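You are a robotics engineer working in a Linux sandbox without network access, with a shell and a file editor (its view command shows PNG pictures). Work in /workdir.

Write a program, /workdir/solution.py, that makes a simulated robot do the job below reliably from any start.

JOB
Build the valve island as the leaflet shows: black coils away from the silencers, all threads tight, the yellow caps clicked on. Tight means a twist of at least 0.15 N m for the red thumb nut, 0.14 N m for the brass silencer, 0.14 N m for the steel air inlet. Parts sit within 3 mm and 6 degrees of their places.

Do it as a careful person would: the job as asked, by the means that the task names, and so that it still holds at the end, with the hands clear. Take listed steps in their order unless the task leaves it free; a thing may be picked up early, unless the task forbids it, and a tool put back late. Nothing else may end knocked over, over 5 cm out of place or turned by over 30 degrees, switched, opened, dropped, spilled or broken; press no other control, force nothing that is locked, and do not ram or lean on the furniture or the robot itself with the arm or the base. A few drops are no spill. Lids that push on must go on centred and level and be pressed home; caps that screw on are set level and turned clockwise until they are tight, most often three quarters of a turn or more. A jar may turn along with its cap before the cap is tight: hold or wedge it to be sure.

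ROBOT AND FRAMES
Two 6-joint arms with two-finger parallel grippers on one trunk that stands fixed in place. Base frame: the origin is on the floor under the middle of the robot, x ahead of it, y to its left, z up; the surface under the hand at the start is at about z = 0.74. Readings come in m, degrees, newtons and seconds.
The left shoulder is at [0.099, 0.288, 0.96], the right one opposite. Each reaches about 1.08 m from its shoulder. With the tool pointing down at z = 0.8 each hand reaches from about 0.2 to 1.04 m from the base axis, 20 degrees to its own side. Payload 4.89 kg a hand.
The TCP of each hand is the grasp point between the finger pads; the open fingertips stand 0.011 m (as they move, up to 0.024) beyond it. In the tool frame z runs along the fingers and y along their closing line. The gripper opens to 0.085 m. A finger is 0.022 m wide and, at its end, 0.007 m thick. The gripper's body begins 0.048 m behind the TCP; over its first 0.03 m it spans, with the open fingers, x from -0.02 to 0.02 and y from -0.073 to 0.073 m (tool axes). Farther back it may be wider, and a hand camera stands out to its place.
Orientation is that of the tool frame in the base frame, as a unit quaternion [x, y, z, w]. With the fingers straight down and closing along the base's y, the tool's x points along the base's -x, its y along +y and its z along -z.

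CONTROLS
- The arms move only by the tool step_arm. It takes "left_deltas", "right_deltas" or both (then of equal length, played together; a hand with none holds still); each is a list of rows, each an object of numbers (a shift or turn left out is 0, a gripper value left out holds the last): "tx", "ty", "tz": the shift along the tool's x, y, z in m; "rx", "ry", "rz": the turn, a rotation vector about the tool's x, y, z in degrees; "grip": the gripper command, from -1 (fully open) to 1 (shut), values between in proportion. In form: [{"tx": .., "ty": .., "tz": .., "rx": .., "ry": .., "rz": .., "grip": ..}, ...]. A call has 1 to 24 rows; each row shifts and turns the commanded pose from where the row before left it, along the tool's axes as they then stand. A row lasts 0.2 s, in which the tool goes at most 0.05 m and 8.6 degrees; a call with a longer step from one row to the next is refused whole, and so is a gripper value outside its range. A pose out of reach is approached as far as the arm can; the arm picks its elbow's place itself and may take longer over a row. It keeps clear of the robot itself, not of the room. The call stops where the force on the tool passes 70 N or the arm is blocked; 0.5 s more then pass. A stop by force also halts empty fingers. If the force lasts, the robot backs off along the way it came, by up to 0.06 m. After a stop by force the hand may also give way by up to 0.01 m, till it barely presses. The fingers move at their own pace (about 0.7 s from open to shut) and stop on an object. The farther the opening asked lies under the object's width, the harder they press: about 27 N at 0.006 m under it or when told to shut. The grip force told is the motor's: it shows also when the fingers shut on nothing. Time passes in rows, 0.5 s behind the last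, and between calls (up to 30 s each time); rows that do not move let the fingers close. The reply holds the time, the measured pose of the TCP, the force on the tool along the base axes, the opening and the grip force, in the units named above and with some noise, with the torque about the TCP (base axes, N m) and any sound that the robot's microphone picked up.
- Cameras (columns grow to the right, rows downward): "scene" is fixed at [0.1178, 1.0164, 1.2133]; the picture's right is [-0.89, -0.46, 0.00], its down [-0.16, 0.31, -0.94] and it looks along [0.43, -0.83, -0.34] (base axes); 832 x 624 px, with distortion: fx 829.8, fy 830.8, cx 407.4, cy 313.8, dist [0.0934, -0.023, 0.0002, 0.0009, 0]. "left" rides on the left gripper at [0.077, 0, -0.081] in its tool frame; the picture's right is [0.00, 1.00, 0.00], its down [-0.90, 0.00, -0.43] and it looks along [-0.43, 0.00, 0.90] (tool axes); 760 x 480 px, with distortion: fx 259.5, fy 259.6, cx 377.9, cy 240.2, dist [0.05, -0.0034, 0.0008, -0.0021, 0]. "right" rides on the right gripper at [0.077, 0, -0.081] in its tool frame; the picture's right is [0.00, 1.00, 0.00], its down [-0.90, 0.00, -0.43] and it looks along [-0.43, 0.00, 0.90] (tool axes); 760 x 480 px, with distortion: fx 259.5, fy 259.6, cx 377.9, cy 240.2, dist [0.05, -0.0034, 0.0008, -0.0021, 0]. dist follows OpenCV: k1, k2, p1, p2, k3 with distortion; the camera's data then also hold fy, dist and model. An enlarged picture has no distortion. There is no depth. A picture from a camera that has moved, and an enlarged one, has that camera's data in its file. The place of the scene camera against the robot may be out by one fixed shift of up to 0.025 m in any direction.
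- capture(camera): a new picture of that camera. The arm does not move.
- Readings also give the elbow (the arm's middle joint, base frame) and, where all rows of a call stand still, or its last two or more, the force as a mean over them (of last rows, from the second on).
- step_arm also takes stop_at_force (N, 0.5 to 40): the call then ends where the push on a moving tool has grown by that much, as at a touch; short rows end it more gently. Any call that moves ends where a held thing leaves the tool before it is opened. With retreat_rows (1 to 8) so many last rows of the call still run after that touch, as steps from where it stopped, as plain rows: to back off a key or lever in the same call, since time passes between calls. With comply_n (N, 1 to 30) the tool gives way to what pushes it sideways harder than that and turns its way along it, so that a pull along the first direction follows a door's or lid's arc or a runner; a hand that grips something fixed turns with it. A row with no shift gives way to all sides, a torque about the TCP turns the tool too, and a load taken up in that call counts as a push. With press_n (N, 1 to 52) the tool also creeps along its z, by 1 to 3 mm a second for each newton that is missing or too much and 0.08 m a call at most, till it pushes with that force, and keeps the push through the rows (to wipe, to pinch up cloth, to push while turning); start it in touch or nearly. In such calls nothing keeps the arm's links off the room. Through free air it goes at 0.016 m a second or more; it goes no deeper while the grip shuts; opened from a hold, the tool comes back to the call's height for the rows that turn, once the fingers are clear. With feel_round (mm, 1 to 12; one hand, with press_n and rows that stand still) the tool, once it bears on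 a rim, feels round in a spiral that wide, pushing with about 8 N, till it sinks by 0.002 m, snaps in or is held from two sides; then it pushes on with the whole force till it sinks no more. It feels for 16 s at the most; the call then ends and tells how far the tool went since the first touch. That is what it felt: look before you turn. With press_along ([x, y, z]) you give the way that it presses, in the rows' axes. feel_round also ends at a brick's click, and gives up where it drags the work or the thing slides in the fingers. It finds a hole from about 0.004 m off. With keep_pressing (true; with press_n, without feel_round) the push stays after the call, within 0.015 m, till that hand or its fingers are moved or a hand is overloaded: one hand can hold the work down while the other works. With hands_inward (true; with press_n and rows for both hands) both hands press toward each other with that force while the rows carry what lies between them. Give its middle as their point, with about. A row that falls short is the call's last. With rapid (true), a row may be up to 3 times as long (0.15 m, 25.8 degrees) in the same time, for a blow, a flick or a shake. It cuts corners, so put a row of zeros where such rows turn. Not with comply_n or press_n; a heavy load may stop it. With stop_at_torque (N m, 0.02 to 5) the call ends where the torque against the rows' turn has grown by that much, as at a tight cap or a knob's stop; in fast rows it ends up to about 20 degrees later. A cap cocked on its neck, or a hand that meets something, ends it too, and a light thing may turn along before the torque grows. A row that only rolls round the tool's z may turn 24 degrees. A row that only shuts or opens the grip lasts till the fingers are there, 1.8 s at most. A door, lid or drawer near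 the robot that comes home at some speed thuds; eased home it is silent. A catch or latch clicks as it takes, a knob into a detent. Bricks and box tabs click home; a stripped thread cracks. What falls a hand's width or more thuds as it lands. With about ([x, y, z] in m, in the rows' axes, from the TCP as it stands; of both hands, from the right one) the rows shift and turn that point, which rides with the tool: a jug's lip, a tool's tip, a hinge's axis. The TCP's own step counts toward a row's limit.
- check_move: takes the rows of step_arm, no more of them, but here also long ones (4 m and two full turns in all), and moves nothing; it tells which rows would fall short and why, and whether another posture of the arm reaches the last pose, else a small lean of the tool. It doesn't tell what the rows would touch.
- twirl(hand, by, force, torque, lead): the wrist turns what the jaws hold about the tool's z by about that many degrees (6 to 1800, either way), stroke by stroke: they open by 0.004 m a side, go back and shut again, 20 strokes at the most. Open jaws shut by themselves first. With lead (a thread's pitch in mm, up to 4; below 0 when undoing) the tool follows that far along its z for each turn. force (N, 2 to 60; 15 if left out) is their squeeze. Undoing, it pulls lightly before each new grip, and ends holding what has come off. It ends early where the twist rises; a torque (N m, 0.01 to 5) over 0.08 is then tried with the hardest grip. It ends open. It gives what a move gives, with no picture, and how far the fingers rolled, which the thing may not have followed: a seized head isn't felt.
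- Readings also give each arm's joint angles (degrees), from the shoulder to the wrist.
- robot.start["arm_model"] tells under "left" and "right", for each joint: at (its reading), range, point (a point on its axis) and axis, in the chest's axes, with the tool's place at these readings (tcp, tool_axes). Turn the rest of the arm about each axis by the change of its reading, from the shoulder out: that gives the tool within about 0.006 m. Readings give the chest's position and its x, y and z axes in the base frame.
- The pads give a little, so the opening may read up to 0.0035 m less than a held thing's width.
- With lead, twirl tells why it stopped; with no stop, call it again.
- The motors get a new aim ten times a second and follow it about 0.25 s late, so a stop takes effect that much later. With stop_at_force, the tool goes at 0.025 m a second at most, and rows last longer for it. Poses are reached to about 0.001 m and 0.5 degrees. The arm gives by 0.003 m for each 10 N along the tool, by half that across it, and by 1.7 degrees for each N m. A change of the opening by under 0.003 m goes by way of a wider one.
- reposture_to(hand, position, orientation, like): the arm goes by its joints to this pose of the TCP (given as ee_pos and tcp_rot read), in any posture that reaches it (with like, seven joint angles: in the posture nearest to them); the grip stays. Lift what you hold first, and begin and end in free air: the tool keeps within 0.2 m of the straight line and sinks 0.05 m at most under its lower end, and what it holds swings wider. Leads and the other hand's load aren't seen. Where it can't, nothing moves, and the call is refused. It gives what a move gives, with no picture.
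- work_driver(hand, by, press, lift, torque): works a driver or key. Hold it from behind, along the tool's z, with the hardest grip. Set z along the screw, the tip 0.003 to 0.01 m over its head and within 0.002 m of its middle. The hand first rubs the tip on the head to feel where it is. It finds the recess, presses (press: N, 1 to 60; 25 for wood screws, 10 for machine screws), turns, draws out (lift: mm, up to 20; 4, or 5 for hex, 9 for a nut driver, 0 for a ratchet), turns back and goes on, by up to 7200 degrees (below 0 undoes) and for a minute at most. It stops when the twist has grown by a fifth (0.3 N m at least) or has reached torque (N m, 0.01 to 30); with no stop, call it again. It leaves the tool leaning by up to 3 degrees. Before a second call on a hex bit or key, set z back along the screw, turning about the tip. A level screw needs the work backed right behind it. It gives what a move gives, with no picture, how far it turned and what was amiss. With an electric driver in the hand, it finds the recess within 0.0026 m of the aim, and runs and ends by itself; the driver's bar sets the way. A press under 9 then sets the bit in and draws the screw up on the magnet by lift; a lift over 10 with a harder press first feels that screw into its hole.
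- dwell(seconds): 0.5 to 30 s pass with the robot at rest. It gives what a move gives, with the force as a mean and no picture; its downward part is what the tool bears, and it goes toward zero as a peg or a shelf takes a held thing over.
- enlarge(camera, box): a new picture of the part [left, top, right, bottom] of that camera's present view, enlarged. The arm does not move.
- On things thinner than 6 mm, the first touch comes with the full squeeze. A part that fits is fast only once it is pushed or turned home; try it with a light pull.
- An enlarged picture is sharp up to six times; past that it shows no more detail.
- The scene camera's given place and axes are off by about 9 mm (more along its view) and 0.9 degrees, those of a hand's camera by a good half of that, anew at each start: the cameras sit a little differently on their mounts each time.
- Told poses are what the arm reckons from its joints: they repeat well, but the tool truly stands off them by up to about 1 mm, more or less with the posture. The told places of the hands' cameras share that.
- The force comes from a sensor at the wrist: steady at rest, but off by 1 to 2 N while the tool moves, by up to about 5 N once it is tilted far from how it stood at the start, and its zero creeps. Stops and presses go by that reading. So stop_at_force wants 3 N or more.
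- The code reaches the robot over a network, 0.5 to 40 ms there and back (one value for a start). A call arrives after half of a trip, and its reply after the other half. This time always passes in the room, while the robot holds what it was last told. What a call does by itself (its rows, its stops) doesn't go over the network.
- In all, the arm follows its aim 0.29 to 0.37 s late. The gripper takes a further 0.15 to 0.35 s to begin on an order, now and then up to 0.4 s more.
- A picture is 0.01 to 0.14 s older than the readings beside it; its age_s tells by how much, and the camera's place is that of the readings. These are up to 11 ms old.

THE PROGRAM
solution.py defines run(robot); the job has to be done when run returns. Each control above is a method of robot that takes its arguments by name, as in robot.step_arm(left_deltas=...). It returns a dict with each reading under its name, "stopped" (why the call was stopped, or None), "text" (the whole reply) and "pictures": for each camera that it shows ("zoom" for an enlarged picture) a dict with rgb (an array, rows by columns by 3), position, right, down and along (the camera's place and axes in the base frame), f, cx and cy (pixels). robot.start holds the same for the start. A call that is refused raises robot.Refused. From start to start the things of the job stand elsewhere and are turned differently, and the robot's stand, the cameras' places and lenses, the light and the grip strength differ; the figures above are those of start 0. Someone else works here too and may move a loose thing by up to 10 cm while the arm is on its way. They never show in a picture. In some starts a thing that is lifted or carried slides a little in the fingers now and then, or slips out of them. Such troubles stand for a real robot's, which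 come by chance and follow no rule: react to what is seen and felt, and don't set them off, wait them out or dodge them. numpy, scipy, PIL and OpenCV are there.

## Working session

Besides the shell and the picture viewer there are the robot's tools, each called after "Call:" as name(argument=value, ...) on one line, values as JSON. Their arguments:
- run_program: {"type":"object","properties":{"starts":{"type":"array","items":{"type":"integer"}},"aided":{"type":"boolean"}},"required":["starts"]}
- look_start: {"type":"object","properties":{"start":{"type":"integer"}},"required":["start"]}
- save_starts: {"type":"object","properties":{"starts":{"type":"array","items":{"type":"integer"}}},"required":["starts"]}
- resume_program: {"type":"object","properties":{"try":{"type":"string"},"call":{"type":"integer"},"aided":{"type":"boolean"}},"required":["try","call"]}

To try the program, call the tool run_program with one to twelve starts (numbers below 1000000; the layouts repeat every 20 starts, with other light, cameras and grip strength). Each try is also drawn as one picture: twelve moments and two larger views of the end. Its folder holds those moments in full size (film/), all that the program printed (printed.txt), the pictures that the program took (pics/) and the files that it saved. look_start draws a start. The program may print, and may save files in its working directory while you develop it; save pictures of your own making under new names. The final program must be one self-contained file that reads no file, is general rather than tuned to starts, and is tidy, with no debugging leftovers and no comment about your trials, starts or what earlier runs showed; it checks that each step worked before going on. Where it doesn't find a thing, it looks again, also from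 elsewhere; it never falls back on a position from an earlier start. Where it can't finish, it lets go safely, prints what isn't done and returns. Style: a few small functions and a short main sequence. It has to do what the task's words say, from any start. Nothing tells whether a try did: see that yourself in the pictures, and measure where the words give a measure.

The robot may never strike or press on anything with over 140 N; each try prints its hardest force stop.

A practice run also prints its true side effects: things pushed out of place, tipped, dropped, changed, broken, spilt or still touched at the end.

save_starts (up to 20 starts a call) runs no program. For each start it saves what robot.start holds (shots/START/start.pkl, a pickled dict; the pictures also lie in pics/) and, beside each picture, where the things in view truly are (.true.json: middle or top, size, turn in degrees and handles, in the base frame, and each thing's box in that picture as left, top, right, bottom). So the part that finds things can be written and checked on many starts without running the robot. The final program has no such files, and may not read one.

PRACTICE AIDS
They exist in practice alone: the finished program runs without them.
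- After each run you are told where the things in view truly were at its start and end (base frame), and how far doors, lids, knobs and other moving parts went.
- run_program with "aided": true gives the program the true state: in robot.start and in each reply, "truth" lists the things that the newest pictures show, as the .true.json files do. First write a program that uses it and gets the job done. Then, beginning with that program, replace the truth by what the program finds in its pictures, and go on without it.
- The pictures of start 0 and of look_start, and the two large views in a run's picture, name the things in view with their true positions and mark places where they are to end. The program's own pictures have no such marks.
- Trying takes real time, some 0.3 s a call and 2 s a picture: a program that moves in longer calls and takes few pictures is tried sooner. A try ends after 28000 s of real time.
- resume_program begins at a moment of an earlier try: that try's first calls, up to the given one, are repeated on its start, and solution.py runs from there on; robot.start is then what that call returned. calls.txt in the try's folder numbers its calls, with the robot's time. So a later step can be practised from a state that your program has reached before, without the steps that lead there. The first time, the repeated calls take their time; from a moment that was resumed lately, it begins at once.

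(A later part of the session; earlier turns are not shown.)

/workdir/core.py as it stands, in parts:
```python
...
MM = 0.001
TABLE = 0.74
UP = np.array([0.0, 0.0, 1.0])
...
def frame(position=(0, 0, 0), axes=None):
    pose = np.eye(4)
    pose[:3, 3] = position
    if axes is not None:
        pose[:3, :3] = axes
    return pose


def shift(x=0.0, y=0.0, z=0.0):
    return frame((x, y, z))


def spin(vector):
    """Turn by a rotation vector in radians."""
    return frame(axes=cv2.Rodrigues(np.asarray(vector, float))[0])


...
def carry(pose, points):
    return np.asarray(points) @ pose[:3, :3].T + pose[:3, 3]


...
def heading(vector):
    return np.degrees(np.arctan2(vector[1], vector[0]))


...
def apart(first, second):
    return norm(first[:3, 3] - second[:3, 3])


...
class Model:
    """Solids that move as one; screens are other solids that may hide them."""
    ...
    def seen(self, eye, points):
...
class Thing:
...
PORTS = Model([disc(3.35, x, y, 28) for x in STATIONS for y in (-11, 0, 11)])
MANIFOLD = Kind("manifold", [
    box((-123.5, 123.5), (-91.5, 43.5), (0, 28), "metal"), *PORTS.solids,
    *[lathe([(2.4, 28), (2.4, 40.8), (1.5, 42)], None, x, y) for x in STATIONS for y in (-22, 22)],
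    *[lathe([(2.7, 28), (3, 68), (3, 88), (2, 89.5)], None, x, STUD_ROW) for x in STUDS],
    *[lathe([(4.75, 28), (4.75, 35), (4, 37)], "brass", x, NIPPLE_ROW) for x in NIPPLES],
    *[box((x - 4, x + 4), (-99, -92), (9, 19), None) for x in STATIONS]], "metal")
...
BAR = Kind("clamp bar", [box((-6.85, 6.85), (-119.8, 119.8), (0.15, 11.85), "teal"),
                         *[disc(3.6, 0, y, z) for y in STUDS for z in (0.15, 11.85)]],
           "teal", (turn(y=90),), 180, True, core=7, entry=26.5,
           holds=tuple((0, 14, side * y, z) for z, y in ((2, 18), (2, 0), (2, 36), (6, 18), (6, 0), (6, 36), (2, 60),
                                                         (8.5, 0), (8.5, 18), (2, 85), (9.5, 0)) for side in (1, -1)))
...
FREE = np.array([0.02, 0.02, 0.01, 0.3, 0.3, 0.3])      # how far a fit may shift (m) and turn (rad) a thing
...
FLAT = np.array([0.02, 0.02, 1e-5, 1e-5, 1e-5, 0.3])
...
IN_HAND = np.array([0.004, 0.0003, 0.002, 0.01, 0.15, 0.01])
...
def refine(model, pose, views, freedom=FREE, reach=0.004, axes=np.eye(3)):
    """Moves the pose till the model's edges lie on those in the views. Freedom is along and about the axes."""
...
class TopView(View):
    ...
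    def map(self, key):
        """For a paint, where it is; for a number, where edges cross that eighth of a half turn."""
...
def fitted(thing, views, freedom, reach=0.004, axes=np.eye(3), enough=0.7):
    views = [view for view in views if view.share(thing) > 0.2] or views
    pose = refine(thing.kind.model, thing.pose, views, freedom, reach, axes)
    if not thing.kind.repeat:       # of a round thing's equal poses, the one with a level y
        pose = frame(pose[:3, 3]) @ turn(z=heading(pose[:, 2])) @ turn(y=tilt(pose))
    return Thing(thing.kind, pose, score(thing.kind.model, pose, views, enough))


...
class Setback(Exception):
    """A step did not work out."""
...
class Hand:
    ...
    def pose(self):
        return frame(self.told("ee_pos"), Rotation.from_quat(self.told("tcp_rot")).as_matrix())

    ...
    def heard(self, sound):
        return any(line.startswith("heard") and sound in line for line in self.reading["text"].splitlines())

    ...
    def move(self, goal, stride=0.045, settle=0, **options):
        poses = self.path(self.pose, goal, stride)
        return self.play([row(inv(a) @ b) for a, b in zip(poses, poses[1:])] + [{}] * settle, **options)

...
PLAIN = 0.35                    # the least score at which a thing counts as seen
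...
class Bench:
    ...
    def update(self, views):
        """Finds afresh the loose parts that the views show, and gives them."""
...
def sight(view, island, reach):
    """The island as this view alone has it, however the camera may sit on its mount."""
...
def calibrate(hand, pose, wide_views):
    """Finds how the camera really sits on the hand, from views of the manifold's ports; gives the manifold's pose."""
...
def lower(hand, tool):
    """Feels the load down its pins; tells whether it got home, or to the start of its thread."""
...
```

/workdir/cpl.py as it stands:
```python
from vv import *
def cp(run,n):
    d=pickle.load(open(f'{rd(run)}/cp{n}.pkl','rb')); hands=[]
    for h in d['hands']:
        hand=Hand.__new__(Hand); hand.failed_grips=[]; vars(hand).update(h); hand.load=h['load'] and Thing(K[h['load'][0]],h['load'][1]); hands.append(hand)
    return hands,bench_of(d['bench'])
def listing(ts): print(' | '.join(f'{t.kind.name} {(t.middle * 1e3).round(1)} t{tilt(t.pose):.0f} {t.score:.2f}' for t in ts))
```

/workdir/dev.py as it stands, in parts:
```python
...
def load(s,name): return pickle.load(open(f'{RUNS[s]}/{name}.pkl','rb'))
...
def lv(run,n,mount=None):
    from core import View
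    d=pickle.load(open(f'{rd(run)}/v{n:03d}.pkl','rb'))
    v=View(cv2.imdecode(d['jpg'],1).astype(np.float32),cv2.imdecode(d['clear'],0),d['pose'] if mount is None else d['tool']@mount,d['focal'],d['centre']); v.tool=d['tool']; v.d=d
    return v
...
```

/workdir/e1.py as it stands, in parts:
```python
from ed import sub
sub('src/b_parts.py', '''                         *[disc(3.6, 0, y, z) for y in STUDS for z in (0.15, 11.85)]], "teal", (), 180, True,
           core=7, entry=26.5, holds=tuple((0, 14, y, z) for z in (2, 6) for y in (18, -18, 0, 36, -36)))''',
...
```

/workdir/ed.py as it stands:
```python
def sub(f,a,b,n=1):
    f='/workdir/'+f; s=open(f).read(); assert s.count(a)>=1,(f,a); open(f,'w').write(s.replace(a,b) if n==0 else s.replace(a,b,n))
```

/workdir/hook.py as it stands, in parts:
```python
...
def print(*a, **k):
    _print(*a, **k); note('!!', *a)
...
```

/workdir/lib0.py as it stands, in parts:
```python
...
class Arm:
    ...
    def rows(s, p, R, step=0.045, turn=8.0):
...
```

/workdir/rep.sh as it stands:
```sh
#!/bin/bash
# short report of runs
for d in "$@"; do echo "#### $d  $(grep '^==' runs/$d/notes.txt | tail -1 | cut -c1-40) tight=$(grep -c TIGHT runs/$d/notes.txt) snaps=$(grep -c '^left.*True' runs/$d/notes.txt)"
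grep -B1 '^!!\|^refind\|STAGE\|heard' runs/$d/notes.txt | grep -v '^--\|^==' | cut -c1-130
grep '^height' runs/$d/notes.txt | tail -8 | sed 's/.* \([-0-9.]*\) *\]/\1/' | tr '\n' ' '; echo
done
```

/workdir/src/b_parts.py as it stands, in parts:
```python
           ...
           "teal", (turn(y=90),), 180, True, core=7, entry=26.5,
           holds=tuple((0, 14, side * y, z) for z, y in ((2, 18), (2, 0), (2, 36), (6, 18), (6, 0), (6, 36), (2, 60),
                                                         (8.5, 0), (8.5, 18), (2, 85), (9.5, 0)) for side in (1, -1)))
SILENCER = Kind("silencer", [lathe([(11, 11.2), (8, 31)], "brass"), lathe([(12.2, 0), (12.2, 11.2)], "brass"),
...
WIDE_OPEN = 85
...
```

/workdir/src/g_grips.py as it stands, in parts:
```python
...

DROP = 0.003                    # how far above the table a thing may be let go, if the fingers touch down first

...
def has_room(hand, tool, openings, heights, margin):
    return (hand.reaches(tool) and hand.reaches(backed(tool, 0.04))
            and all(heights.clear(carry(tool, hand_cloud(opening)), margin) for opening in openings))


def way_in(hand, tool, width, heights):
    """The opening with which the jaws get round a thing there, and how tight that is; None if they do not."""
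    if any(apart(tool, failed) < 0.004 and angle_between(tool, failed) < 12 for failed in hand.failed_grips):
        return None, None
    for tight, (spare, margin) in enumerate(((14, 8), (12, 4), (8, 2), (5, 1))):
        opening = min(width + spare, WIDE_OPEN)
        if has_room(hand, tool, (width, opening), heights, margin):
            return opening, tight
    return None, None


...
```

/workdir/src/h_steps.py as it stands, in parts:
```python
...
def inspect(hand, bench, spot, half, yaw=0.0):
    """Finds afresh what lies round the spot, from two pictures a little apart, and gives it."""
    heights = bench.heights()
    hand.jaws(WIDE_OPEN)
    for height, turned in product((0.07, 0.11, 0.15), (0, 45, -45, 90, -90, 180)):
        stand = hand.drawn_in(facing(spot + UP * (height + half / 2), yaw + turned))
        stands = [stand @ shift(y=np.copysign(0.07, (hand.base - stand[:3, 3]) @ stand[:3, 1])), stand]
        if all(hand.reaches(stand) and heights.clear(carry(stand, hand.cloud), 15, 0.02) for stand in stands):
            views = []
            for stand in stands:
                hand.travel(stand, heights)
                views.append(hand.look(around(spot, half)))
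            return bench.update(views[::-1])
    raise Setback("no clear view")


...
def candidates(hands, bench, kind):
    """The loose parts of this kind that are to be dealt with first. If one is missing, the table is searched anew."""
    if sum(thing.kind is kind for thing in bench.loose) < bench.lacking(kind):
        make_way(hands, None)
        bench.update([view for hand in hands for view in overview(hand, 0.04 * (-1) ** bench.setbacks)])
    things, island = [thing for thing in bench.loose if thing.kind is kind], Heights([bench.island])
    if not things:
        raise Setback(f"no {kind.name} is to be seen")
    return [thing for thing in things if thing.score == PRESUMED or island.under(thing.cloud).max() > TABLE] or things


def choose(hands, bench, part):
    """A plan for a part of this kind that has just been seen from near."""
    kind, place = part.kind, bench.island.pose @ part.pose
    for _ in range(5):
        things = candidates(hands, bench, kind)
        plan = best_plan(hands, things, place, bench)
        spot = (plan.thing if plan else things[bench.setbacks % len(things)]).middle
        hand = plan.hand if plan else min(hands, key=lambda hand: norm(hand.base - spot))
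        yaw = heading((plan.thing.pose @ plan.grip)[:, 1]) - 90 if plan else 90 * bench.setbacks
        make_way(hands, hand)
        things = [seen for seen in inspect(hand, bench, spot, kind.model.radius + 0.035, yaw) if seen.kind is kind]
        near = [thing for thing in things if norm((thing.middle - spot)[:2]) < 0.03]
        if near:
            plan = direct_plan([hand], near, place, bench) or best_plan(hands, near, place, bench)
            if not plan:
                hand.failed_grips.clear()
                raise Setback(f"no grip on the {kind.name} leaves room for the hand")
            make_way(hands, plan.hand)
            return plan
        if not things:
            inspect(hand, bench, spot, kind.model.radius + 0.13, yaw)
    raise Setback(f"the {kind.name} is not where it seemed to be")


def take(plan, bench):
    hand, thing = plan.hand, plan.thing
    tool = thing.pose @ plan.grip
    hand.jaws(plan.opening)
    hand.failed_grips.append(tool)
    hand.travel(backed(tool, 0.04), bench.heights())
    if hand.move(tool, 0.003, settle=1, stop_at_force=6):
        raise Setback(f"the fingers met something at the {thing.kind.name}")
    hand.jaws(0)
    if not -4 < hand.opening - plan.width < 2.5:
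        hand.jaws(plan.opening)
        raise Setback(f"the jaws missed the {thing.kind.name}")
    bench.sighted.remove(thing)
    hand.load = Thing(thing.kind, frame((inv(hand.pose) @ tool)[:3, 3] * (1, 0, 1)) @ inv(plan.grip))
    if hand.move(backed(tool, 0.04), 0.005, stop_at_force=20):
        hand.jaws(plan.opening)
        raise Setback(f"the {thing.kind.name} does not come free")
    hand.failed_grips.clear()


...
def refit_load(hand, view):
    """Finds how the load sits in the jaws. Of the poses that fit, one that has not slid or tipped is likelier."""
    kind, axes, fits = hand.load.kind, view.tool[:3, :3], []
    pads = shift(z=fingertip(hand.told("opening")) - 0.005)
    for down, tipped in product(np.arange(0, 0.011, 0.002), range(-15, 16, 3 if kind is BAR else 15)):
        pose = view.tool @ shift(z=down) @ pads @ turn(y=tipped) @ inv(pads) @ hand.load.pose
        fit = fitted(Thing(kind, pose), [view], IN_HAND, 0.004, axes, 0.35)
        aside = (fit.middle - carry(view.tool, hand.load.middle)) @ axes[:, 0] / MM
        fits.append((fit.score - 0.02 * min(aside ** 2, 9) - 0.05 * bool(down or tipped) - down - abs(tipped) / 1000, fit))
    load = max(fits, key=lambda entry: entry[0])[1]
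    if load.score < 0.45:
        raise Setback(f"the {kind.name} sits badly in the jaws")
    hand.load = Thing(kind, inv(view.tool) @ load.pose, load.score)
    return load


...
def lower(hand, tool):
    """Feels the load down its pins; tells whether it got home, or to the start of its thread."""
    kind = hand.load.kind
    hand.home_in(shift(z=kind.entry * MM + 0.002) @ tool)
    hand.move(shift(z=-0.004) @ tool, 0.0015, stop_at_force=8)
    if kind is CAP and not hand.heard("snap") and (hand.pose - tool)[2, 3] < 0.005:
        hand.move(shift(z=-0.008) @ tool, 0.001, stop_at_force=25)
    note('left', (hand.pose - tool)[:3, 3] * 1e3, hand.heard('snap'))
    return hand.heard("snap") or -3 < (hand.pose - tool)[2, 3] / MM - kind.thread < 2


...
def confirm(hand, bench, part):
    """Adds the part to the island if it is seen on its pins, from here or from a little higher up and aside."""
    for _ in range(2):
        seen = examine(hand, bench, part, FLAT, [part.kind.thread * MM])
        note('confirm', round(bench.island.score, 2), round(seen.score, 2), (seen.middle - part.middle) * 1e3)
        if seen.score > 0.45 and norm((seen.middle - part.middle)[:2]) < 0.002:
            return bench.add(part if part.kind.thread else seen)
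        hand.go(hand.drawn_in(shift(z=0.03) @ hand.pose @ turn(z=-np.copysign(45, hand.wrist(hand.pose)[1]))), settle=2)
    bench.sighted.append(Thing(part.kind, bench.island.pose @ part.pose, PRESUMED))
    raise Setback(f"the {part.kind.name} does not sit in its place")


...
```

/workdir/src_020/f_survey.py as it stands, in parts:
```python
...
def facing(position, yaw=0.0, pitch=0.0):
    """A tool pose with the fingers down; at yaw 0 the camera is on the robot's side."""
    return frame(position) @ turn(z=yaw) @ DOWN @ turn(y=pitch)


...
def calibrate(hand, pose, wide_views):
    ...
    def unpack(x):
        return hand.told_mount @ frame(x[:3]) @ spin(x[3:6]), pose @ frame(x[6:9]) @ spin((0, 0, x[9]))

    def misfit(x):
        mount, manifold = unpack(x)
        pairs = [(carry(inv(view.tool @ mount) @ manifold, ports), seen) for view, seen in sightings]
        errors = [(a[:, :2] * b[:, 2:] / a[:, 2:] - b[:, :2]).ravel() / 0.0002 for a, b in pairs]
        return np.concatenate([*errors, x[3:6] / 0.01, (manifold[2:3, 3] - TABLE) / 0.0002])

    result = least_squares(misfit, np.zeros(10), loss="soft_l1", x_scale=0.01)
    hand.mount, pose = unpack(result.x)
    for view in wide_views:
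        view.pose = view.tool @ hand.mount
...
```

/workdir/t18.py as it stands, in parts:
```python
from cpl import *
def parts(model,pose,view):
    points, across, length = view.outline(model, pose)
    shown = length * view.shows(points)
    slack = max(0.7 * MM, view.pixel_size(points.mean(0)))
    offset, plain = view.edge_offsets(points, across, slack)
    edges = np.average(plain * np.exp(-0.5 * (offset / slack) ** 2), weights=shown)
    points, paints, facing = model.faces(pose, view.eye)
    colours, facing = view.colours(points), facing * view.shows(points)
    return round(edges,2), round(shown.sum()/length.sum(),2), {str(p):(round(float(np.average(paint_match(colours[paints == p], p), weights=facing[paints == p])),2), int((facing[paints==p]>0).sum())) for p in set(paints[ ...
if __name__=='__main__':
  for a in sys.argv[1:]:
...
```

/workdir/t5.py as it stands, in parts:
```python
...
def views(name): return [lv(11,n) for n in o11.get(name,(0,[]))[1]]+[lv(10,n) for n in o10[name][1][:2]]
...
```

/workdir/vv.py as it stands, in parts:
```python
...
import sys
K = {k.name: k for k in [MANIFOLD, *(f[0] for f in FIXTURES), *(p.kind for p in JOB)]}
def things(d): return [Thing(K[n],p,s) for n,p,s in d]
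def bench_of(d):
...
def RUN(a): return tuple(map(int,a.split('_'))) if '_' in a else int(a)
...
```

```bash
cd /workdir && cat > t19.py <<'EOF'
from cpl import *
import core, glob
class Fake:
    def __init__(s, hand, views): vars(s).update(vars(hand)); s.views=list(views); s.mount=hand.told_mount
    def go(s,*a,**k): pass
    def drawn_in(s,p): return p
    def look(s,*a,**k): return s.views.pop(0)
_ls=core.least_squares
def ls(f,x0,**k):
    r=_ls(f,x0,**k); e=r.fun[:-4].reshape(-1,15,2)*0.2
    print('    x', (r.x[:3]*1e3).round(1), np.degrees(r.x[3:6]).round(2), 'z',round(r.fun[-1]*.2,2), 'mean', ' '.join(f'({a:.2f},{b:.2f})' for a,b in e.mean(1)), 'sd', e.std(1).mean(1).round(2)); return r
core.least_squares=ls
if __name__=='__main__':
  for a in sys.argv[1:]:
    run=RUN(a); c=min(int(f.split('cp')[-1][:-4]) for f in glob.glob(rd(run)+'/cp*.pkl')); hands,b=cp(run,c)
    lefts=[l for l in open(rd(run)+'/notes.txt') if l.startswith('left')]
    print(a, 'lefts', ' '.join(l.split(']')[0].split()[-1] for l in lefts[:14]))
    for hand,n in zip(hands,(13,20)):
        vs=[lv(run,k) for k in range(n,n+6)]
        p=core.calibrate(Fake(hand,vs), b.island.pose, []); print('   ',hand.side,(p[:3,3]*1e3).round(1), round(heading(p[:,0]),2))
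EOF
python t19.py 22_30 22_26 22_27 22_31
```

```text
22_30 lefts 6.26 3.43 4.55 15.13 14.33 2.12 2.24 15.38 2.21 15.19 2.33 15.34 2.17 16.13
    x [ 2.   5.6 -5.8] [-0.25 -0.   -0.52] z 2.04 mean (-0.11,-0.14) (0.02,0.07) (0.04,-0.02) (0.05,-0.03) (-0.05,0.09) (0.05,0.02) sd [0.02 0.05 0.05 0.03 0.02 0.03]
    left [707.2 141.2 742. ] -92.31
    x [ 8.7  2.8 -5.5] [-0.16 -0.31 -0.09] z 0.03 mean (-0.04,-0.14) (0.08,-0.06) (-0.05,0.03) (0.12,0.16) (0.08,-0.02) (-0.19,0.04) sd [0.04 0.06 0.01 0.03 0.05 0.04]
    right [706.  142.2 740. ] -92.37
22_26 lefts 4.25 3.49 4.06 -1.03 -0.48 -0.52 -0.67 -0.38 -0.82 -0.71 -0.52 -0.67 -1.17 -0.47
    x [-0.5  0.8 -2.1] [-0.23  0.09  0.29] z 0.02 mean (-0.08,-0.01) (0.05,0.07) (0.00,-0.03) (0.00,-0.07) (-0.03,0.08) (0.05,-0.03) sd [0.05 0.02 0.03 0.03 0.02 0.04]
    left [755.6 -59.7 740. ] -93.27
    x [ 0.4  4.4 -4.4] [-0.41  0.49  0.31] z 0.74 mean (0.14,-0.19) (0.03,0.20) (-0.02,-0.09) (-0.04,0.05) (-0.04,0.07) (-0.06,-0.05) sd [0.02 0.03 0.06 0.04 0.03 0.03]
    right [755.9 -59.9 740.7] -93.26
22_27 lefts 4.34 3.73 4.51 0.3 0.61 0.04 0.31 1.05 0.32 0.03 0.55 0.51 0.44 0.17
    x [5.6 2.  3.3] [ 0.44 -0.07 -0.44] z 0.29 mean (0.07,0.11) (0.01,0.02) (-0.14,-0.03) (0.07,0.02) (0.13,-0.13) (-0.16,-0.01) sd [0.03 0.02 0.03 0.04 0.02 0.04]
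    left [629.   25.4 740.3] -87.89
    x [ 2.9 -0.5 10.3] [-0.43  0.03 -0.42] z 0.68 mean (-0.09,-0.04) (0.01,0.02) (0.03,-0.02) (0.01,-0.03) (-0.02,0.07) (0.06,0.02) sd [0.02 0.04 0.04 0.04 0.07 0.01]
    right [629.   25.9 740.7] -87.82
22_31 lefts 4.54 4.03 4.47 0.82 0.93 0.99 1.59 -0.01 -0.03 -0.1 -0.2 0.02 -0.18 -0.46
    x [-3.5 -0.9  4.1] [ 0.17 -0.13  0.26] z 0.24 mean (0.12,0.05) (-0.02,0.06) (-0.06,0.03) (0.02,-0.07) (-0.04,-0.14) (-0.00,0.07) sd [0.03 0.03 0.01 0.05 0.03 0.06]
    left [732.6  48.  740.2] -15.03
    x [  0.5   3.4 -14. ] [-0.33 -0.16 -0.22] z -0.09 mean (0.16,0.01) (-0.02,-0.04) (0.01,0.02) (-0.13,0.02) (-0.01,-0.03) (-0.00,0.01) sd [0.04 0.06 0.02 0.06 0.03 0.03]
    right [732.7  48.8 739.9] -14.99
```

```bash
cd /workdir && cat > t20.py <<'EOF'
from cpl import *
import re
for a in sys.argv[1:]:
    run=RUN(a); L=[l for l in open(rd(run)+'/notes.txt')]; rows=[]
    for l,m in zip(L,L[1:]):
        if l.startswith('aim') and m.startswith('left'):
            n=int(l.split()[1][1:]); v=lv(run,n); b=bench_of(v.d['bench']); kind=K[v.d['load'][0]]
            left=float(m.split(']')[0].split()[-1])-kind.thread
            if left>5 or len(rows)>=22: continue
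            screens=Thing(kind, inv(b.island.pose)@v.tool@v.d['load'][1]).solids
            model=Model(b.island.kind.solids,screens); fr=FLAT.copy(); fr[2]=0.002
            p=refine(model,b.island.pose,[v],fr,0.003)
            rows.append(f"{v.d['side'][0]}{kind.name[:2]}{left:+.1f}/{(p[2,3]-b.island.pose[2,3])*1e3:+.1f}")
    print(a,f'z={b.island.pose[2,3]*1e3:.1f}',' '.join(rows))
EOF
python t20.py 22_30 22_26 22_27 22_31 22_33
```

```text
22_30 z=740.0 lsi+1.8/+2.4 rai-1.1/+0.5 rsi+0.0/+0.3 lga+2.1/+2.6 lga+2.2/+2.5 lga+2.2/+2.3 lga+2.3/+2.4 lga+2.2/+2.3 lga+2.5/+2.1 lga+2.1/+2.3 lga+2.0/+2.0 lga+2.1/+0.7 lga+2.5/+0.7 lga+1.8/+2.0 lga+2.8/+1.0 lga+2.1/+0.9 lga+2.5/+0.9 lga+2.5/+1.1 lga+2.2/+1.0 lga+2.3/+1.1 lga+4.0/+1.0 lga+1.9/+0.8
22_26 z=740.7 rsi-0.2/+0.4 rai-1.0/+0.6 rsi-0.4/-0.4 lga-1.0/-0.9 lga-0.5/-0.8 lga-0.5/-0.4 lga-0.7/-0.8 lga-0.4/-0.8 lbl-0.8/-0.6 lre-0.7/-0.5 lbl-0.5/-0.7 lbl-0.7/-0.8 lre-1.2/-0.6 rcl-0.5/+0.0 rth-0.8/+0.3 rth-1.1/-0.2 rsi-0.4/+0.0 rsi-0.3/+0.4 rsi-0.5/-0.0 rsi-0.4/-0.1
22_27 z=740.0 rsi-0.2/+0.3 rai-0.8/+0.5 lsi+0.0/+0.7 lga+0.3/-0.1 lga+0.6/+0.3 lga+0.0/+0.0 lga+0.3/-0.1 lga+1.1/+0.2 lbl+0.3/+0.1 lre+0.0/+0.0 lbl+0.6/-0.1 lbl+0.5/+0.0 lre+0.4/+0.2 rcl+0.2/+0.2 rth-1.2/+0.4 rth-0.9/+0.2 rsi+0.7/+0.3 rsi+0.8/+0.1 rsi-0.0/+0.1 rsi+0.7/+0.1
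22_31 z=740.0 rsi+0.0/+0.0 rai-0.5/+0.2 lsi-0.0/-0.0 lga+0.8/-0.3 lga+0.9/+0.2 lga+1.0/+0.1 lga+1.6/-0.1 lga-0.0/-0.2 lbl-0.0/+0.7 lre-0.1/+0.2 lbl-0.2/+0.0 lbl+0.0/-0.2 lre-0.2/-0.3 rcl-0.5/+0.1 rth+0.0/-0.1 rth-0.3/-0.6 rsi-0.6/+0.0 rsi+0.2/-0.2 rsi-0.4/+0.0 rsi-0.4/-0.2
22_33 z=740.0 rsi+0.0/+0.8 rai-0.7/+0.4 rsi+0.0/+0.5 rga+0.2/-0.1 rga+0.1/-0.1 lga-0.3/-0.2 lga-0.3/-0.2 lga-0.3/-0.5 lbl-0.5/+0.3 lre-0.4/-0.1 lbl-0.4/-0.6 lbl-0.5/-0.5 lre+0.2/-0.5 rcl-0.7/-0.2 rth+0.1/-0.3 rth-0.3/-0.4 rsi+0.1/-0.3 rsi+0.1/-0.2 rsi+0.1/-0.3 lsi-0.6/-0.3
```

```bash
cd /workdir && python - <<'EOF'
from cpl import *
for n in (97,98,99,100,101,102,104,106,120,121,122,123):
    v=lv((22,31),n); b=bench_of(v.d['bench']); print(n,(v.tool[:3,3]*1e3).round(), end=' '); listing([t for t in b.sighted if t.kind is BAR])
EOF
python vv.py 22_31 98 101 122 83
```

```text
97 [ 790. -483.  894.] clamp bar [ 791.3 -413.8  746.9] t10 0.78
98 [ 791. -414.  895.] clamp bar [ 791.3 -413.8  746.9] t10 0.78
99 [ 694.   20. 1060.] clamp bar [ 792.  -414.5  745.1] t1 0.81
100 [ 681. -486.  892.] clamp bar [ 792.  -414.5  745.1] t1 0.81
101 [ 682. -415.  893.] clamp bar [ 792.  -414.5  745.1] t1 0.81
102 [ 682. -485.  940.] clamp bar [ 792.  -414.5  745.1] t1 0.81 | clamp bar [ 744.2 -424.9  745.5] t1 0.36
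104 [ 682. -486.  893.] clamp bar [ 792.  -414.5  745.1] t1 0.81 | clamp bar [ 791.5 -423.2  746.3] t2 0.50
106 [ 682. -486.  940.] clamp bar [ 792.  -414.5  745.1] t1 0.81 | clamp bar [ 791.5 -423.2  746.3] t2 0.50
120 [ 692.   22. 1060.] clamp bar [ 792.  -414.5  745.1] t1 0.81 | clamp bar [ 791.2 -423.3  745.7] t1 0.58
121 [ 722. -415.  892.] clamp bar [ 792.  -414.5  745.1] t1 0.81 | clamp bar [ 791.2 -423.3  745.7] t1 0.58
122 [ 791. -415.  893.] clamp bar [ 792.  -414.5  745.1] t1 0.81 | clamp bar [ 791.2 -423.3  745.7] t1 0.58
123 [729.  36. 883.] 
```

View /workdir/view/t.png

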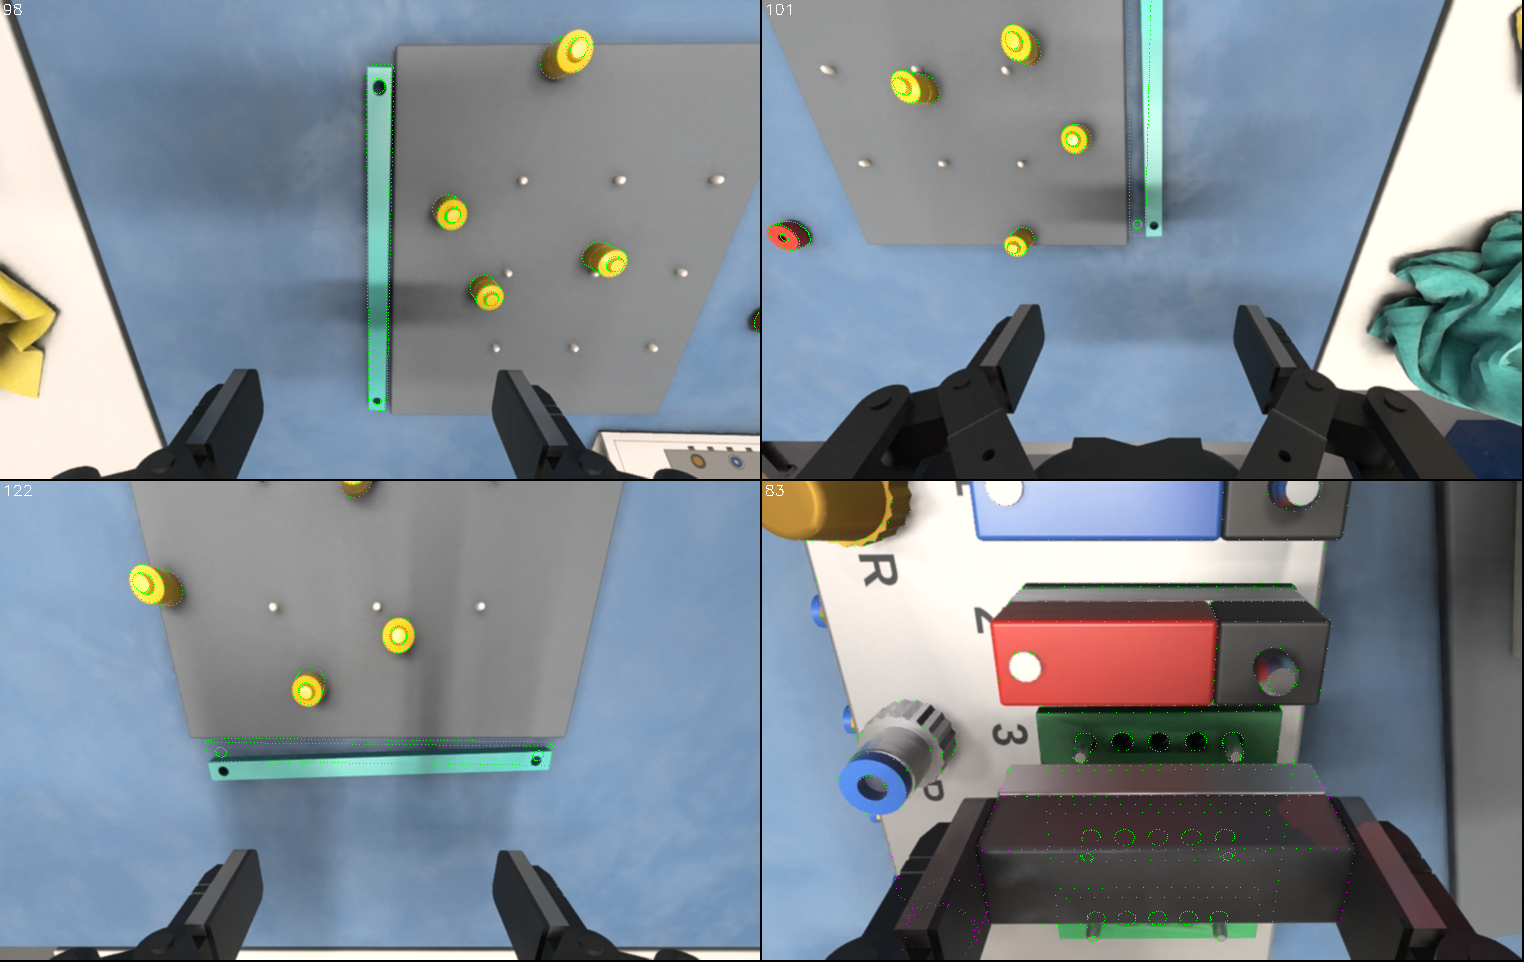

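```bash
cd /workdir && python - <<'EOF'
from t18 import *
v=lv((22,31),83); kind=K[v.d['load'][0]]
f=fitted(Thing(kind,v.tool@v.d['load'][1]),[v],IN_HAND,0.004,v.tool[:3,:3],0.35); print(f.score, parts(kind.model,f.pose,v))
EOF
for k in 1; do cat runs/02[12]*/notes.txt runs/018*/notes.txt | awk '/^==/{k=$7 $8} /^aim/{print k, $4}' | sort -k1,1 -k2,2n | awk '{if($1!=p){printf "\n%s:",$1;n=0;p=$1} if(n++<6)printf " %s",$2}'; done; echo;  cat runs/02[12]*/notes.txt runs/018*/notes.txt | awk '/^==/{k=$7 $8} /^confirm/{print k, $3}' | sort -k1,1 -k2,2n | awk '{if($1!=p){printf "\n%s:",$1;n=0;p=$1} if(n++<6)printf " %s",$2}'
```

```text
0.4447311898918617 (np.float64(0.91), np.float64(0.74), {'grey': (0.6, 83), 'metal': (0.38, 34)})

0silencer: 0.69 0.71 0.71 0.72 0.72 0.73
10blanking: 0.45 0.46 0.47 0.50 0.53 0.55
11blue: 0.63 0.64 0.65 0.72 0.75 0.75
12red: 0.72 0.72 0.73 0.73 0.73 0.73
13clamp: 0.65 0.74 0.75 0.76 0.77 0.78
14thumb: 0.86 0.90 0.90 0.91 0.91 0.92
15thumb: 0.85 0.89 0.89 0.89 0.90 0.91
16signal: 0.50 0.51 0.52 0.54 0.55 0.58
17signal: 0.53 0.55 0.58 0.65 0.65 0.66
18signal: 0.58 0.60 0.61 0.63 0.66 0.66
19signal: 0.53 0.57 0.57 0.62 0.63 0.63
1air: 0.66 0.68 0.70 0.72 0.73 0.75
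2silencer: 0.69 0.69 0.70 0.70 0.70 0.70
3gasket: 0.85 0.86 0.86 0.86 0.86 0.87
4gasket: 0.87 0.87 0.87 0.88 0.88 0.88
5gasket: 0.87 0.87 0.87 0.87 0.88 0.88
6gasket: 0.87 0.87 0.88 0.89 0.89 0.89
7gasket: 0.84 0.86 0.86 0.86 0.86 0.88
8blue: 0.60 0.61 0.63 0.71 0.71 0.72
9red: 0.57 0.58 0.61 0.61 0.63 0.66

0silencer: 0.81 0.83 0.84 0.84 0.85 0.85
10blanking: 0.81 0.82 0.83 0.84 0.87 0.89
11blue: 0.8 0.81 0.82 0.83 0.83 0.85
12red: 0.81 0.82 0.84 0.85 0.85 0.85
13clamp: 0.67 0.71 0.73 0.76 0.76 0.77
14thumb: 0.89 0.89 0.9 0.91 0.91 0.92
15thumb: 0.89 0.89 0.9 0.9 0.92 0.92
16signal: 0.58 0.61 0.62 0.64 0.66 0.67
17signal: 0.62 0.63 0.63 0.65 0.66 0.67
18signal: 0.67 0.68 0.68 0.68 0.68 0.69
19signal: 0.65 0.66 0.66 0.67 0.68 0.68
1air: 0.63 0.65 0.67 0.67 0.68 0.68
2silencer: 0.82 0.83 0.83 0.83 0.85 0.85
3gasket: 0.84 0.84 0.87 0.87 0.87 0.88
4gasket: 0.85 0.88 0.88 0.88 0.89 0.89
5gasket: 0.85 0.87 0.88 0.89 0.89 0.89
6gasket: 0.86 0.87 0.88 0.88 0.89 0.89
7gasket: 0.84 0.85 0.86 0.86 0.87 0.88
8blue: 0.75 0.77 0.79 0.84 0.84 0.85
9red: 0.78 0.79 0.79 0.83 0.83 0.84
```

```bash
cd /workdir && python - <<'EOF'
from ed import sub
sub('src/f_survey.py','''        return hand.told_mount @ frame(x[:3]) @ spin(x[3:6]), pose @ frame(x[6:9]) @ spin((0, 0, x[9]))
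''','''        return hand.told_mount @ frame(x[:3]) @ spin(x[3:6]), pose @ shift(*x[6:8]) @ spin((0, 0, x[8]))
''')
sub('src/f_survey.py','''        return np.concatenate([*errors, x[3:6] / 0.01, (manifold[2:3, 3] - TABLE) / 0.0002])

    result = least_squares(misfit, np.zeros(10), loss="soft_l1", x_scale=0.01)
    hand.mount, pose = unpack(result.x)
''','''        return np.concatenate([*errors, x[3:6] / 0.01])

    hand.mount, pose = unpack(least_squares(misfit, np.zeros(9), loss="soft_l1", x_scale=0.01).x)
''')
sub('src/h_steps.py','''    return hand.heard("snap") or -3 < (hand.pose - tool)[2, 3] / MM - kind.thread < 2
''','''    return hand.heard("snap") or -3 < (hand.pose - tool)[2, 3] / MM - kind.thread < min(3.5, (kind.entry - kind.thread) / 2)
''')
sub('src/h_steps.py','    if load.score < 0.45:\n','    if load.score < 0.25:\n')
sub('src/h_steps.py','if seen.score > 0.45 and norm','if seen.score > PLAIN and norm')
sub('src/b_parts.py','''((2, 18), (2, 0), (2, 36), (6, 18), (6, 0), (6, 36), (2, 60),
                                                         (8.5, 0), (8.5, 18), (2, 85), (9.5, 0)) for side in (1, -1)))''',
'''((2, 18), (2, 0), (2, 36), (6, 18), (6, 0), (6, 36), (2, 60),
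                                                         (2, 85), (7.5, 0), (7.5, 18)) for side in (1, -1)))''')
sub('src/g_grips.py','''    for tight, (spare, margin) in enumerate(((14, 8), (12, 4), (8, 2), (5, 1))):
        opening = min(width + spare, WIDE_OPEN)
        if has_room(hand, tool, (width, opening), heights, margin):
''','''    for tight, (spare, margin, give) in enumerate(((14, 8, 0), (12, 4, 0), (8, 2, 0), (5, 1, 0), (8, 2, GIVE))):
        opening = min(width + spare, WIDE_OPEN)
        if has_room(hand, shift(z=give) @ tool, (width, opening), heights, margin):
''')
sub('src/g_grips.py','''DROP = 0.003 ''','''GIVE = 0.0015                   # how much deeper a grip may be meant than the fingertips get before they touch down
DROP = 0.003 ''')
sub('src/h_steps.py','''    if hand.move(tool, 0.003, settle=1, stop_at_force=6):
        raise Setback(f"the fingers met something at the {thing''','''    if hand.move(tool, 0.003, settle=1, stop_at_force=6) and apart(hand.pose, tool) > GIVE + MM:
        raise Setback(f"the fingers met something at the {thing''')
sub('src/h_steps.py','''    for height, turned in product((0.07, 0.11, 0.15), (0, 45, -45, 90, -90, 180)):
        stand = hand.drawn_in(facing(spot + UP * (height + half / 2), yaw + turned))
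''','''    wishes = [facing(spot + UP * (height + half / 2), yaw + turned)
              for height, turned in product((0.07, 0.11, 0.15), (0, 45, -45, 90, -90, 180))]
    for stand in map(hand.drawn_in, sorted(wishes, key=lambda wish: apart(wish, hand.drawn_in(wish)) // 0.04)):
''')
sub('src/h_steps.py','''        spot = (plan.thing if plan else things[bench.setbacks % len(things)]).middle
''','''        sought = plan.thing if plan else things[bench.setbacks % len(things)]
        spot = sought.middle
''')
sub('src/h_steps.py','''        if not things:
            inspect(hand, bench, spot, kind.model.radius + 0.13, yaw)
''','''        bench.sighted = [thing for thing in bench.sighted if thing is not sought]
        if not things:
            inspect(hand, bench, spot, kind.model.radius + 0.13, yaw)
''')
EOF
./build.sh hook.py; sed -i 's/r.fun\[:-4\]/r.fun[:-3]/; s/ .z.,round(r.fun\[-1\]\*.2,2),//' t19.py; python t19.py 22_30 22_26 | cut -c1-170; python t15.py 22_31:98 20_11:172 20_11:196 20_7:87 | grep -v "signal cap"; sed -n '/^def choose/,/^def take/p' src/h_steps.py
```

```text
22_30 lefts 6.26 3.43 4.55 15.13 14.33 2.12 2.24 15.38 2.21 15.19 2.33 15.34 2.17 16.13
    x [ 1.4  4.  -4.7] [-0.42  0.15 -0.45] mean (-0.20,-0.21) (-0.15,0.21) (0.04,-0.26) (0.10,0.01) (0.10,0.11) (0.01,0.15) sd [0.1  0.17 0.1  0.07 0.1  0.12]
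    left [707.  141.2 740. ] -92.35
    x [ 8.7  2.8 -5.5] [-0.16 -0.31 -0.09] mean (-0.04,-0.14) (0.08,-0.06) (-0.05,0.03) (0.12,0.16) (0.08,-0.02) (-0.19,0.04) sd [0.04 0.06 0.01 0.03 0.05 0.04]
    right [706.  142.2 740. ] -92.37
22_26 lefts 4.25 3.49 4.06 -1.03 -0.48 -0.52 -0.67 -0.38 -0.82 -0.71 -0.52 -0.67 -1.17 -0.47
    x [-0.2  1.4 -2.5] [-0.18  0.03  0.26] mean (-0.06,0.03) (0.12,0.02) (0.00,0.05) (-0.02,-0.08) (-0.10,0.07) (0.06,-0.08) sd [0.06 0.06 0.02 0.03 0.06 0.05]
    left [755.7 -59.7 740.7] -93.26
    x [ 0.4  4.4 -4.4] [-0.41  0.49  0.31] mean (0.14,-0.19) (0.03,0.20) (-0.02,-0.09) (-0.04,0.05) (-0.04,0.07) (-0.06,-0.05) sd [0.02 0.03 0.06 0.04 0.03 0.03]
    right [755.9 -59.9 740.7] -93.26
22_31:98 2.8s 
    thumb nut [ 830. -120.  747.] t0 0.82
    clamp bar [ 792. -414.  745.] t1 0.81 right w14/22 tool 4 direct 0.4s
20_11:172 2.9s 
    clamp bar [ 791. -415.  746.] t0 0.70 right w14/22 tool 0 direct 0.2s
20_11:196 2.6s 
    clamp bar [ 791. -414.  746.] t3 0.80 right w14/22 tool 3 direct 0.2s
20_7:87 1.6s 
    gasket [550. 115. 770.] t0 0.87 left w72/80 tool 15 stage 1.1s
def choose(hands, bench, part):
    """A plan for a part of this kind that has just been seen from near."""
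    kind, place = part.kind, bench.island.pose @ part.pose
    for _ in range(5):
        things = candidates(hands, bench, kind)
        plan = best_plan(hands, things, place, bench)
        sought = plan.thing if plan else things[bench.setbacks % len(things)]
        spot = sought.middle
        hand = plan.hand if plan else min(hands, key=lambda hand: norm(hand.base - spot))
        yaw = heading((plan.thing.pose @ plan.grip)[:, 1]) - 90 if plan else 90 * bench.setbacks
        make_way(hands, hand)
        things = [seen for seen in inspect(hand, bench, spot, kind.model.radius + 0.035, yaw) if seen.kind is kind]
        near = [thing for thing in things if norm((thing.middle - spot)[:2]) < 0.03]
        if near:
            plan = direct_plan([hand], near, place, bench) or best_plan(hands, near, place, bench)
            if not plan:
                hand.failed_grips.clear()
                raise Setback(f"no grip on the {kind.name} leaves room for the hand")
            make_way(hands, plan.hand)
            return plan
        bench.sighted = [thing for thing in bench.sighted if thing is not sought]
        if not things:
            inspect(hand, bench, spot, kind.model.radius + 0.13, yaw)
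    raise Setback(f"the {kind.name} is not where it seemed to be")


def take(plan, bench):
```

```bash
cd /workdir && cat > t21.py <<'EOF'
from cpl import *
import core, glob, pickle
from t19 import Fake
core.least_squares=least_squares
def sightings(vs,pose):
    ports=np.array([p.middle for p in PORTS.solids]); out=[]
    for view in vs:
        seen = sight(view, Thing(MANIFOLD, pose), 0.03)
        if seen.score>0.55:
            exact = refine(PORTS, seen.pose, [view], FREE * (1, 1, 1, 0.02, 0.02, 1), 0.001); out.append((view, carry(inv(view.pose) @ exact, ports)))
    return out
def solve(hand,pose,S,w):
    ports=np.array([p.middle for p in PORTS.solids])
    def unpack(x): return hand.told_mount @ frame(x[:3]) @ spin(x[3:6]), pose @ shift(*x[6:8]) @ spin((0, 0, x[8]))
    def misfit(x):
        mount, manifold = unpack(x)
        pairs = [(carry(inv(view.tool @ mount) @ manifold, ports), seen) for view, seen in S]
        errors = [(a[:, :2] * b[:, 2:] / a[:, 2:] - b[:, :2]).ravel() / 0.0002 for a, b in pairs]
        if w=='3d': errors=[(a-b).ravel()/0.0002 for a,b in pairs]
        elif w: errors+=[np.full(15,(a-b)[:,2].mean()/0.0002*w) for a,b in pairs]
        return np.concatenate([*errors, x[3:6] / 0.01])
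    return unpack(least_squares(misfit, np.zeros(9), loss="soft_l1", x_scale=0.01).x)[0]
for a in sys.argv[1:]:
    run=RUN(a); c=min(int(f.split('cp')[-1][:-4]) for f in glob.glob(rd(run)+'/cp*.pkl')); hands,b0=cp(run,c); pose=b0.island.pose.copy(); pose[2,3]=TABLE
    ns=[int(l.split()[1][1:]) for l in open(rd(run)+'/notes.txt') if l.startswith('aim')][:22]
    for hand,n in zip(hands,(13,20)):
        S=sightings([lv(run,k) for k in range(n,n+6)],pose); V=[v for v in (lv(run,k) for k in ns) if v.d['side']==hand.side][:7]; o=f'{a} {hand.side:5}'
        for w in (0,1,'3d'):
            m=solve(hand,pose,S,w); R=[]
            for v in V:
                v.pose=v.tool@m; b=bench_of(v.d['bench']); kind=K[v.d['load'][0]]; p0=b.island.pose.copy(); p0[2,3]=TABLE
                f=fitted(Thing(kind,v.tool@v.d['load'][1]),[v],IN_HAND*(1,10,1,1,1,1),0.004,v.tool[:3,:3],0.35); d=carry(inv(v.tool),f.middle)-carry(v.d['load'][1],kind.model.middle)
                model=Model(b.island.kind.solids,Thing(kind, inv(p0)@f.pose).solids); fr=FLAT.copy(); fr[2]=0.002
                R.append([refine(model,p0,[v],fr,0.004)[2,3]-TABLE,*d])
            o+=f' | {w}: dz %+.1f load %+.1f %+.1f %+.1f'%tuple(np.median(R,0)*1e3)
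        print(o)
EOF
python t21.py 22_30 22_26 22_27 22_28 22_29 22_31 22_32 22_33
```

```text
22_30 left  | 0: dz +1.0 load +0.8 -0.3 +1.1 | 1: dz +0.5 load +0.3 -0.3 +1.2 | 3d: dz +0.7 load +0.6 +0.1 +1.3
22_30 right | 0: dz +0.4 load +0.0 +0.3 +0.2 | 1: dz +0.5 load -0.1 +0.2 +0.0 | 3d: dz +0.5 load -0.1 +0.3 +0.1
22_26 left  | 0: dz -0.0 load -0.1 +0.1 -0.2 | 1: dz -0.1 load -0.2 -0.0 -0.1 | 3d: dz -0.2 load -0.1 +0.1 -0.1
22_26 right | 0: dz +0.3 load +0.2 +0.2 +0.1 | 1: dz +0.0 load +0.3 +0.1 +0.3 | 3d: dz -0.1 load +0.3 +0.2 +0.3
22_27 left  | 0: dz -0.0 load +0.2 -0.1 -0.2 | 1: dz -0.3 load +0.0 +0.1 -0.1 | 3d: dz -0.2 load +0.1 +0.2 -0.1
22_27 right | 0: dz -0.2 load +0.0 +0.3 -0.1 | 1: dz -0.3 load +0.1 +0.4 +0.1 | 3d: dz -0.3 load +0.0 +0.4 +0.0
22_28 left  | 0: dz -0.1 load +0.1 +0.1 -0.5 | 1: dz -0.3 load -0.0 -0.0 -0.3 | 3d: dz -0.3 load -0.0 +0.1 -0.3
22_28 right | 0: dz -0.6 load +0.2 +0.4 +0.1 | 1: dz -0.4 load -0.1 +0.1 -0.1 | 3d: dz -0.4 load -0.2 +0.2 -0.1
22_29 left  | 0: dz -0.1 load +0.2 -0.2 -0.1 | 1: dz -0.2 load +0.3 +0.1 -0.0 | 3d: dz -0.2 load +0.2 +0.0 -0.0
22_29 right | 0: dz -0.1 load -0.3 +0.0 -0.0 | 1: dz -0.3 load -0.3 -0.2 -0.0 | 3d: dz -0.2 load -0.2 +0.0 +0.0
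22_31 left  | 0: dz -0.3 load +0.3 -0.1 -0.5 | 1: dz -0.4 load +0.1 +0.2 -0.5 | 3d: dz -0.4 load +0.1 +0.2 -0.4
22_31 right | 0: dz +0.0 load -0.3 +0.3 -0.1 | 1: dz -0.3 load -0.1 +0.0 -0.0 | 3d: dz -0.3 load -0.1 +0.1 -0.0
22_32 left  | 0: dz -0.0 load -0.0 +0.4 -0.4 | 1: dz -0.2 load -0.1 +0.3 -0.2 | 3d: dz -0.2 load -0.1 +0.3 -0.2
22_32 right | 0: dz -0.3 load -0.3 +0.3 -0.2 | 1: dz -0.4 load -0.3 +0.5 -0.2 | 3d: dz -0.3 load -0.3 +0.4 -0.2
22_33 left  | 0: dz -0.2 load +0.2 +0.1 -0.0 | 1: dz -0.0 load +0.2 +0.5 -0.1 | 3d: dz -0.1 load +0.1 +0.3 -0.1
22_33 right | 0: dz -0.3 load -0.0 +0.1 +0.0 | 1: dz -0.3 load -0.1 -0.1 +0.0 | 3d: dz -0.3 load -0.1 +0.1 +0.0
```

```bash
cd /workdir && python - <<'EOF'
from ed import sub
sub('src/f_survey.py','''        pairs = [(carry(inv(view.tool @ mount) @ manifold, ports), seen) for view, seen in sightings]
        errors = [(a[:, :2] * b[:, 2:] / a[:, 2:] - b[:, :2]).ravel() / 0.0002 for a, b in pairs]
        return np.concatenate([*errors, x[3:6] / 0.01])
''','''        errors = [carry(inv(view.tool @ mount) @ manifold, ports) - seen for view, seen in sightings]
        return np.r_[np.ravel(errors) / 0.0002, x[3:6] / 0.01]
''')
EOF
./build.sh hook.py; python -c "import solution"; ./rep.sh 022_start2{6,7,8,9} 022_start3{2,3} | cut -c1-110
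rm -rf runs/00[2-9]_* runs/01[0-6]_*
```

```text
#### 022_start26  == cp616 t=1593 cpu=117 v128 step 19 sig tight=7 snaps=4
0.64 -1.28 0.06  -0.41 -0.51 -1.17 -0.98 
#### 022_start27  == cp738 t=1782 cpu=132 v148 step 19 sig tight=7 snaps=4
take right v41 [720.75  -2.91 755.67] t0 s0.79 w24/38 slant 0 
!! Setback: the silencer slipped out of the right hand.
refind 0.78 [ 0.52 -0.21 -0.68] -0.26605630515791745
take left v46 [699.59  30.94 750.69] t100 s0.75 w24/29 slant 55 STAGE
take left v75 [755.68 379.07 759.6 ] t1 s0.73 w20/34 slant 0 
!! Setback: the blue valve slipped out of the left hand.
refind 0.77 [-0.3   0.09 -0.  ] 0.03867784074800795
take left v92 [534.78 238.14 763.84] t73 s0.81 w72/84 slant 55 STAGE
take right v114 [ 775.86 -217.13  751.85] t52 s0.81 w24/38 slant 45 STAGE
take right v140 [ 550.98 -440.49  752.6 ] t0 s0.80 w18/32 slant 0 
    691 step_arm 0 0.8626 heard: thud stopped in row 4 (right hand): the held thing left the tool; the command
!! Setback: the signal cap slipped out of the right hand.
refind 0.7 [ 0.41 -0.09 -0.  ] -0.09687287439112424
take right v143 [ 534.98 -449.57  749.17] t91 s0.85 w18/32 slant 55 STAGE
0.33 -0.82  -0.11 -0.76 -0.69  -0.11 
#### 022_start28  == cp661 t=1631 cpu=135 v137 step 19 sig tight=7 snaps=4
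take left v34 [886.22  24.95 754.04] t0 s0.79 w24/38 slant 0 
!! Setback: the jaws missed the air inlet.
refind 0.77 [ 0.04  0.21 -0.06] 0.17534459879910003
0.63 -0.91 -0.18 -0.87 -0.78 -0.98 -1.18  
#### 022_start29  == cp703 t=1766 cpu=188 v154 step 19 sig tight=7 snaps=4
take left v41 [734.01 -51.14 763.6 ] t0 s0.88 w24/38 slant 0 
!! Setback: the jaws missed the silencer.
refind 0.84 [ 0.14  0.19 -0.02] -0.00889961151018781
aim v58 load 0.91 [ 0.2  -0.11 -0.04] pitch -0.5 island 0.80 [0.13 0.03] -0.06
!! Setback: the gasket slipped out of the left hand.
refind 0.77 [ 1.6  -0.42  0.  ] -0.09010933773516427
  0.52 -0.03 -0.44 -0.66 -0.24 -0.38 
#### 022_start32  == cp658 t=1709 cpu=150 v134 step 19 sig tight=7 snaps=4
take left v72 [714.37 315.5  767.16] t0 s0.74 w72/85 slant 0 
!! Setback: the jaws missed the red valve.
refind 0.74 [-1.07  1.18  0.64] -0.1716384238544748
take left v79 [808.54 437.28 750.3 ] t86 s0.62 w72/85 slant 55 STAGE
-1.74 -0.62 -0.13 -2.46 -1.43  -2.59 -2.49 
#### 022_start33  == cp648 t=1652 cpu=131 v133 step 19 sig tight=7 snaps=4
take right v41 [ 911.02 -152.64  755.46] t0 s0.80 w24/38 slant 0 
!! Setback: the jaws missed the silencer.
refind 0.76 [ 0.1  -0.38 -0.22] 0.051002626647218996
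take left v134 [907.71   4.34 753.  ] t1 s0.79 w18/32 slant 5 STAGE
0.47 -0.84 0.15 -0.19 -0.66 -0.62 -0.53 -0.87 
```

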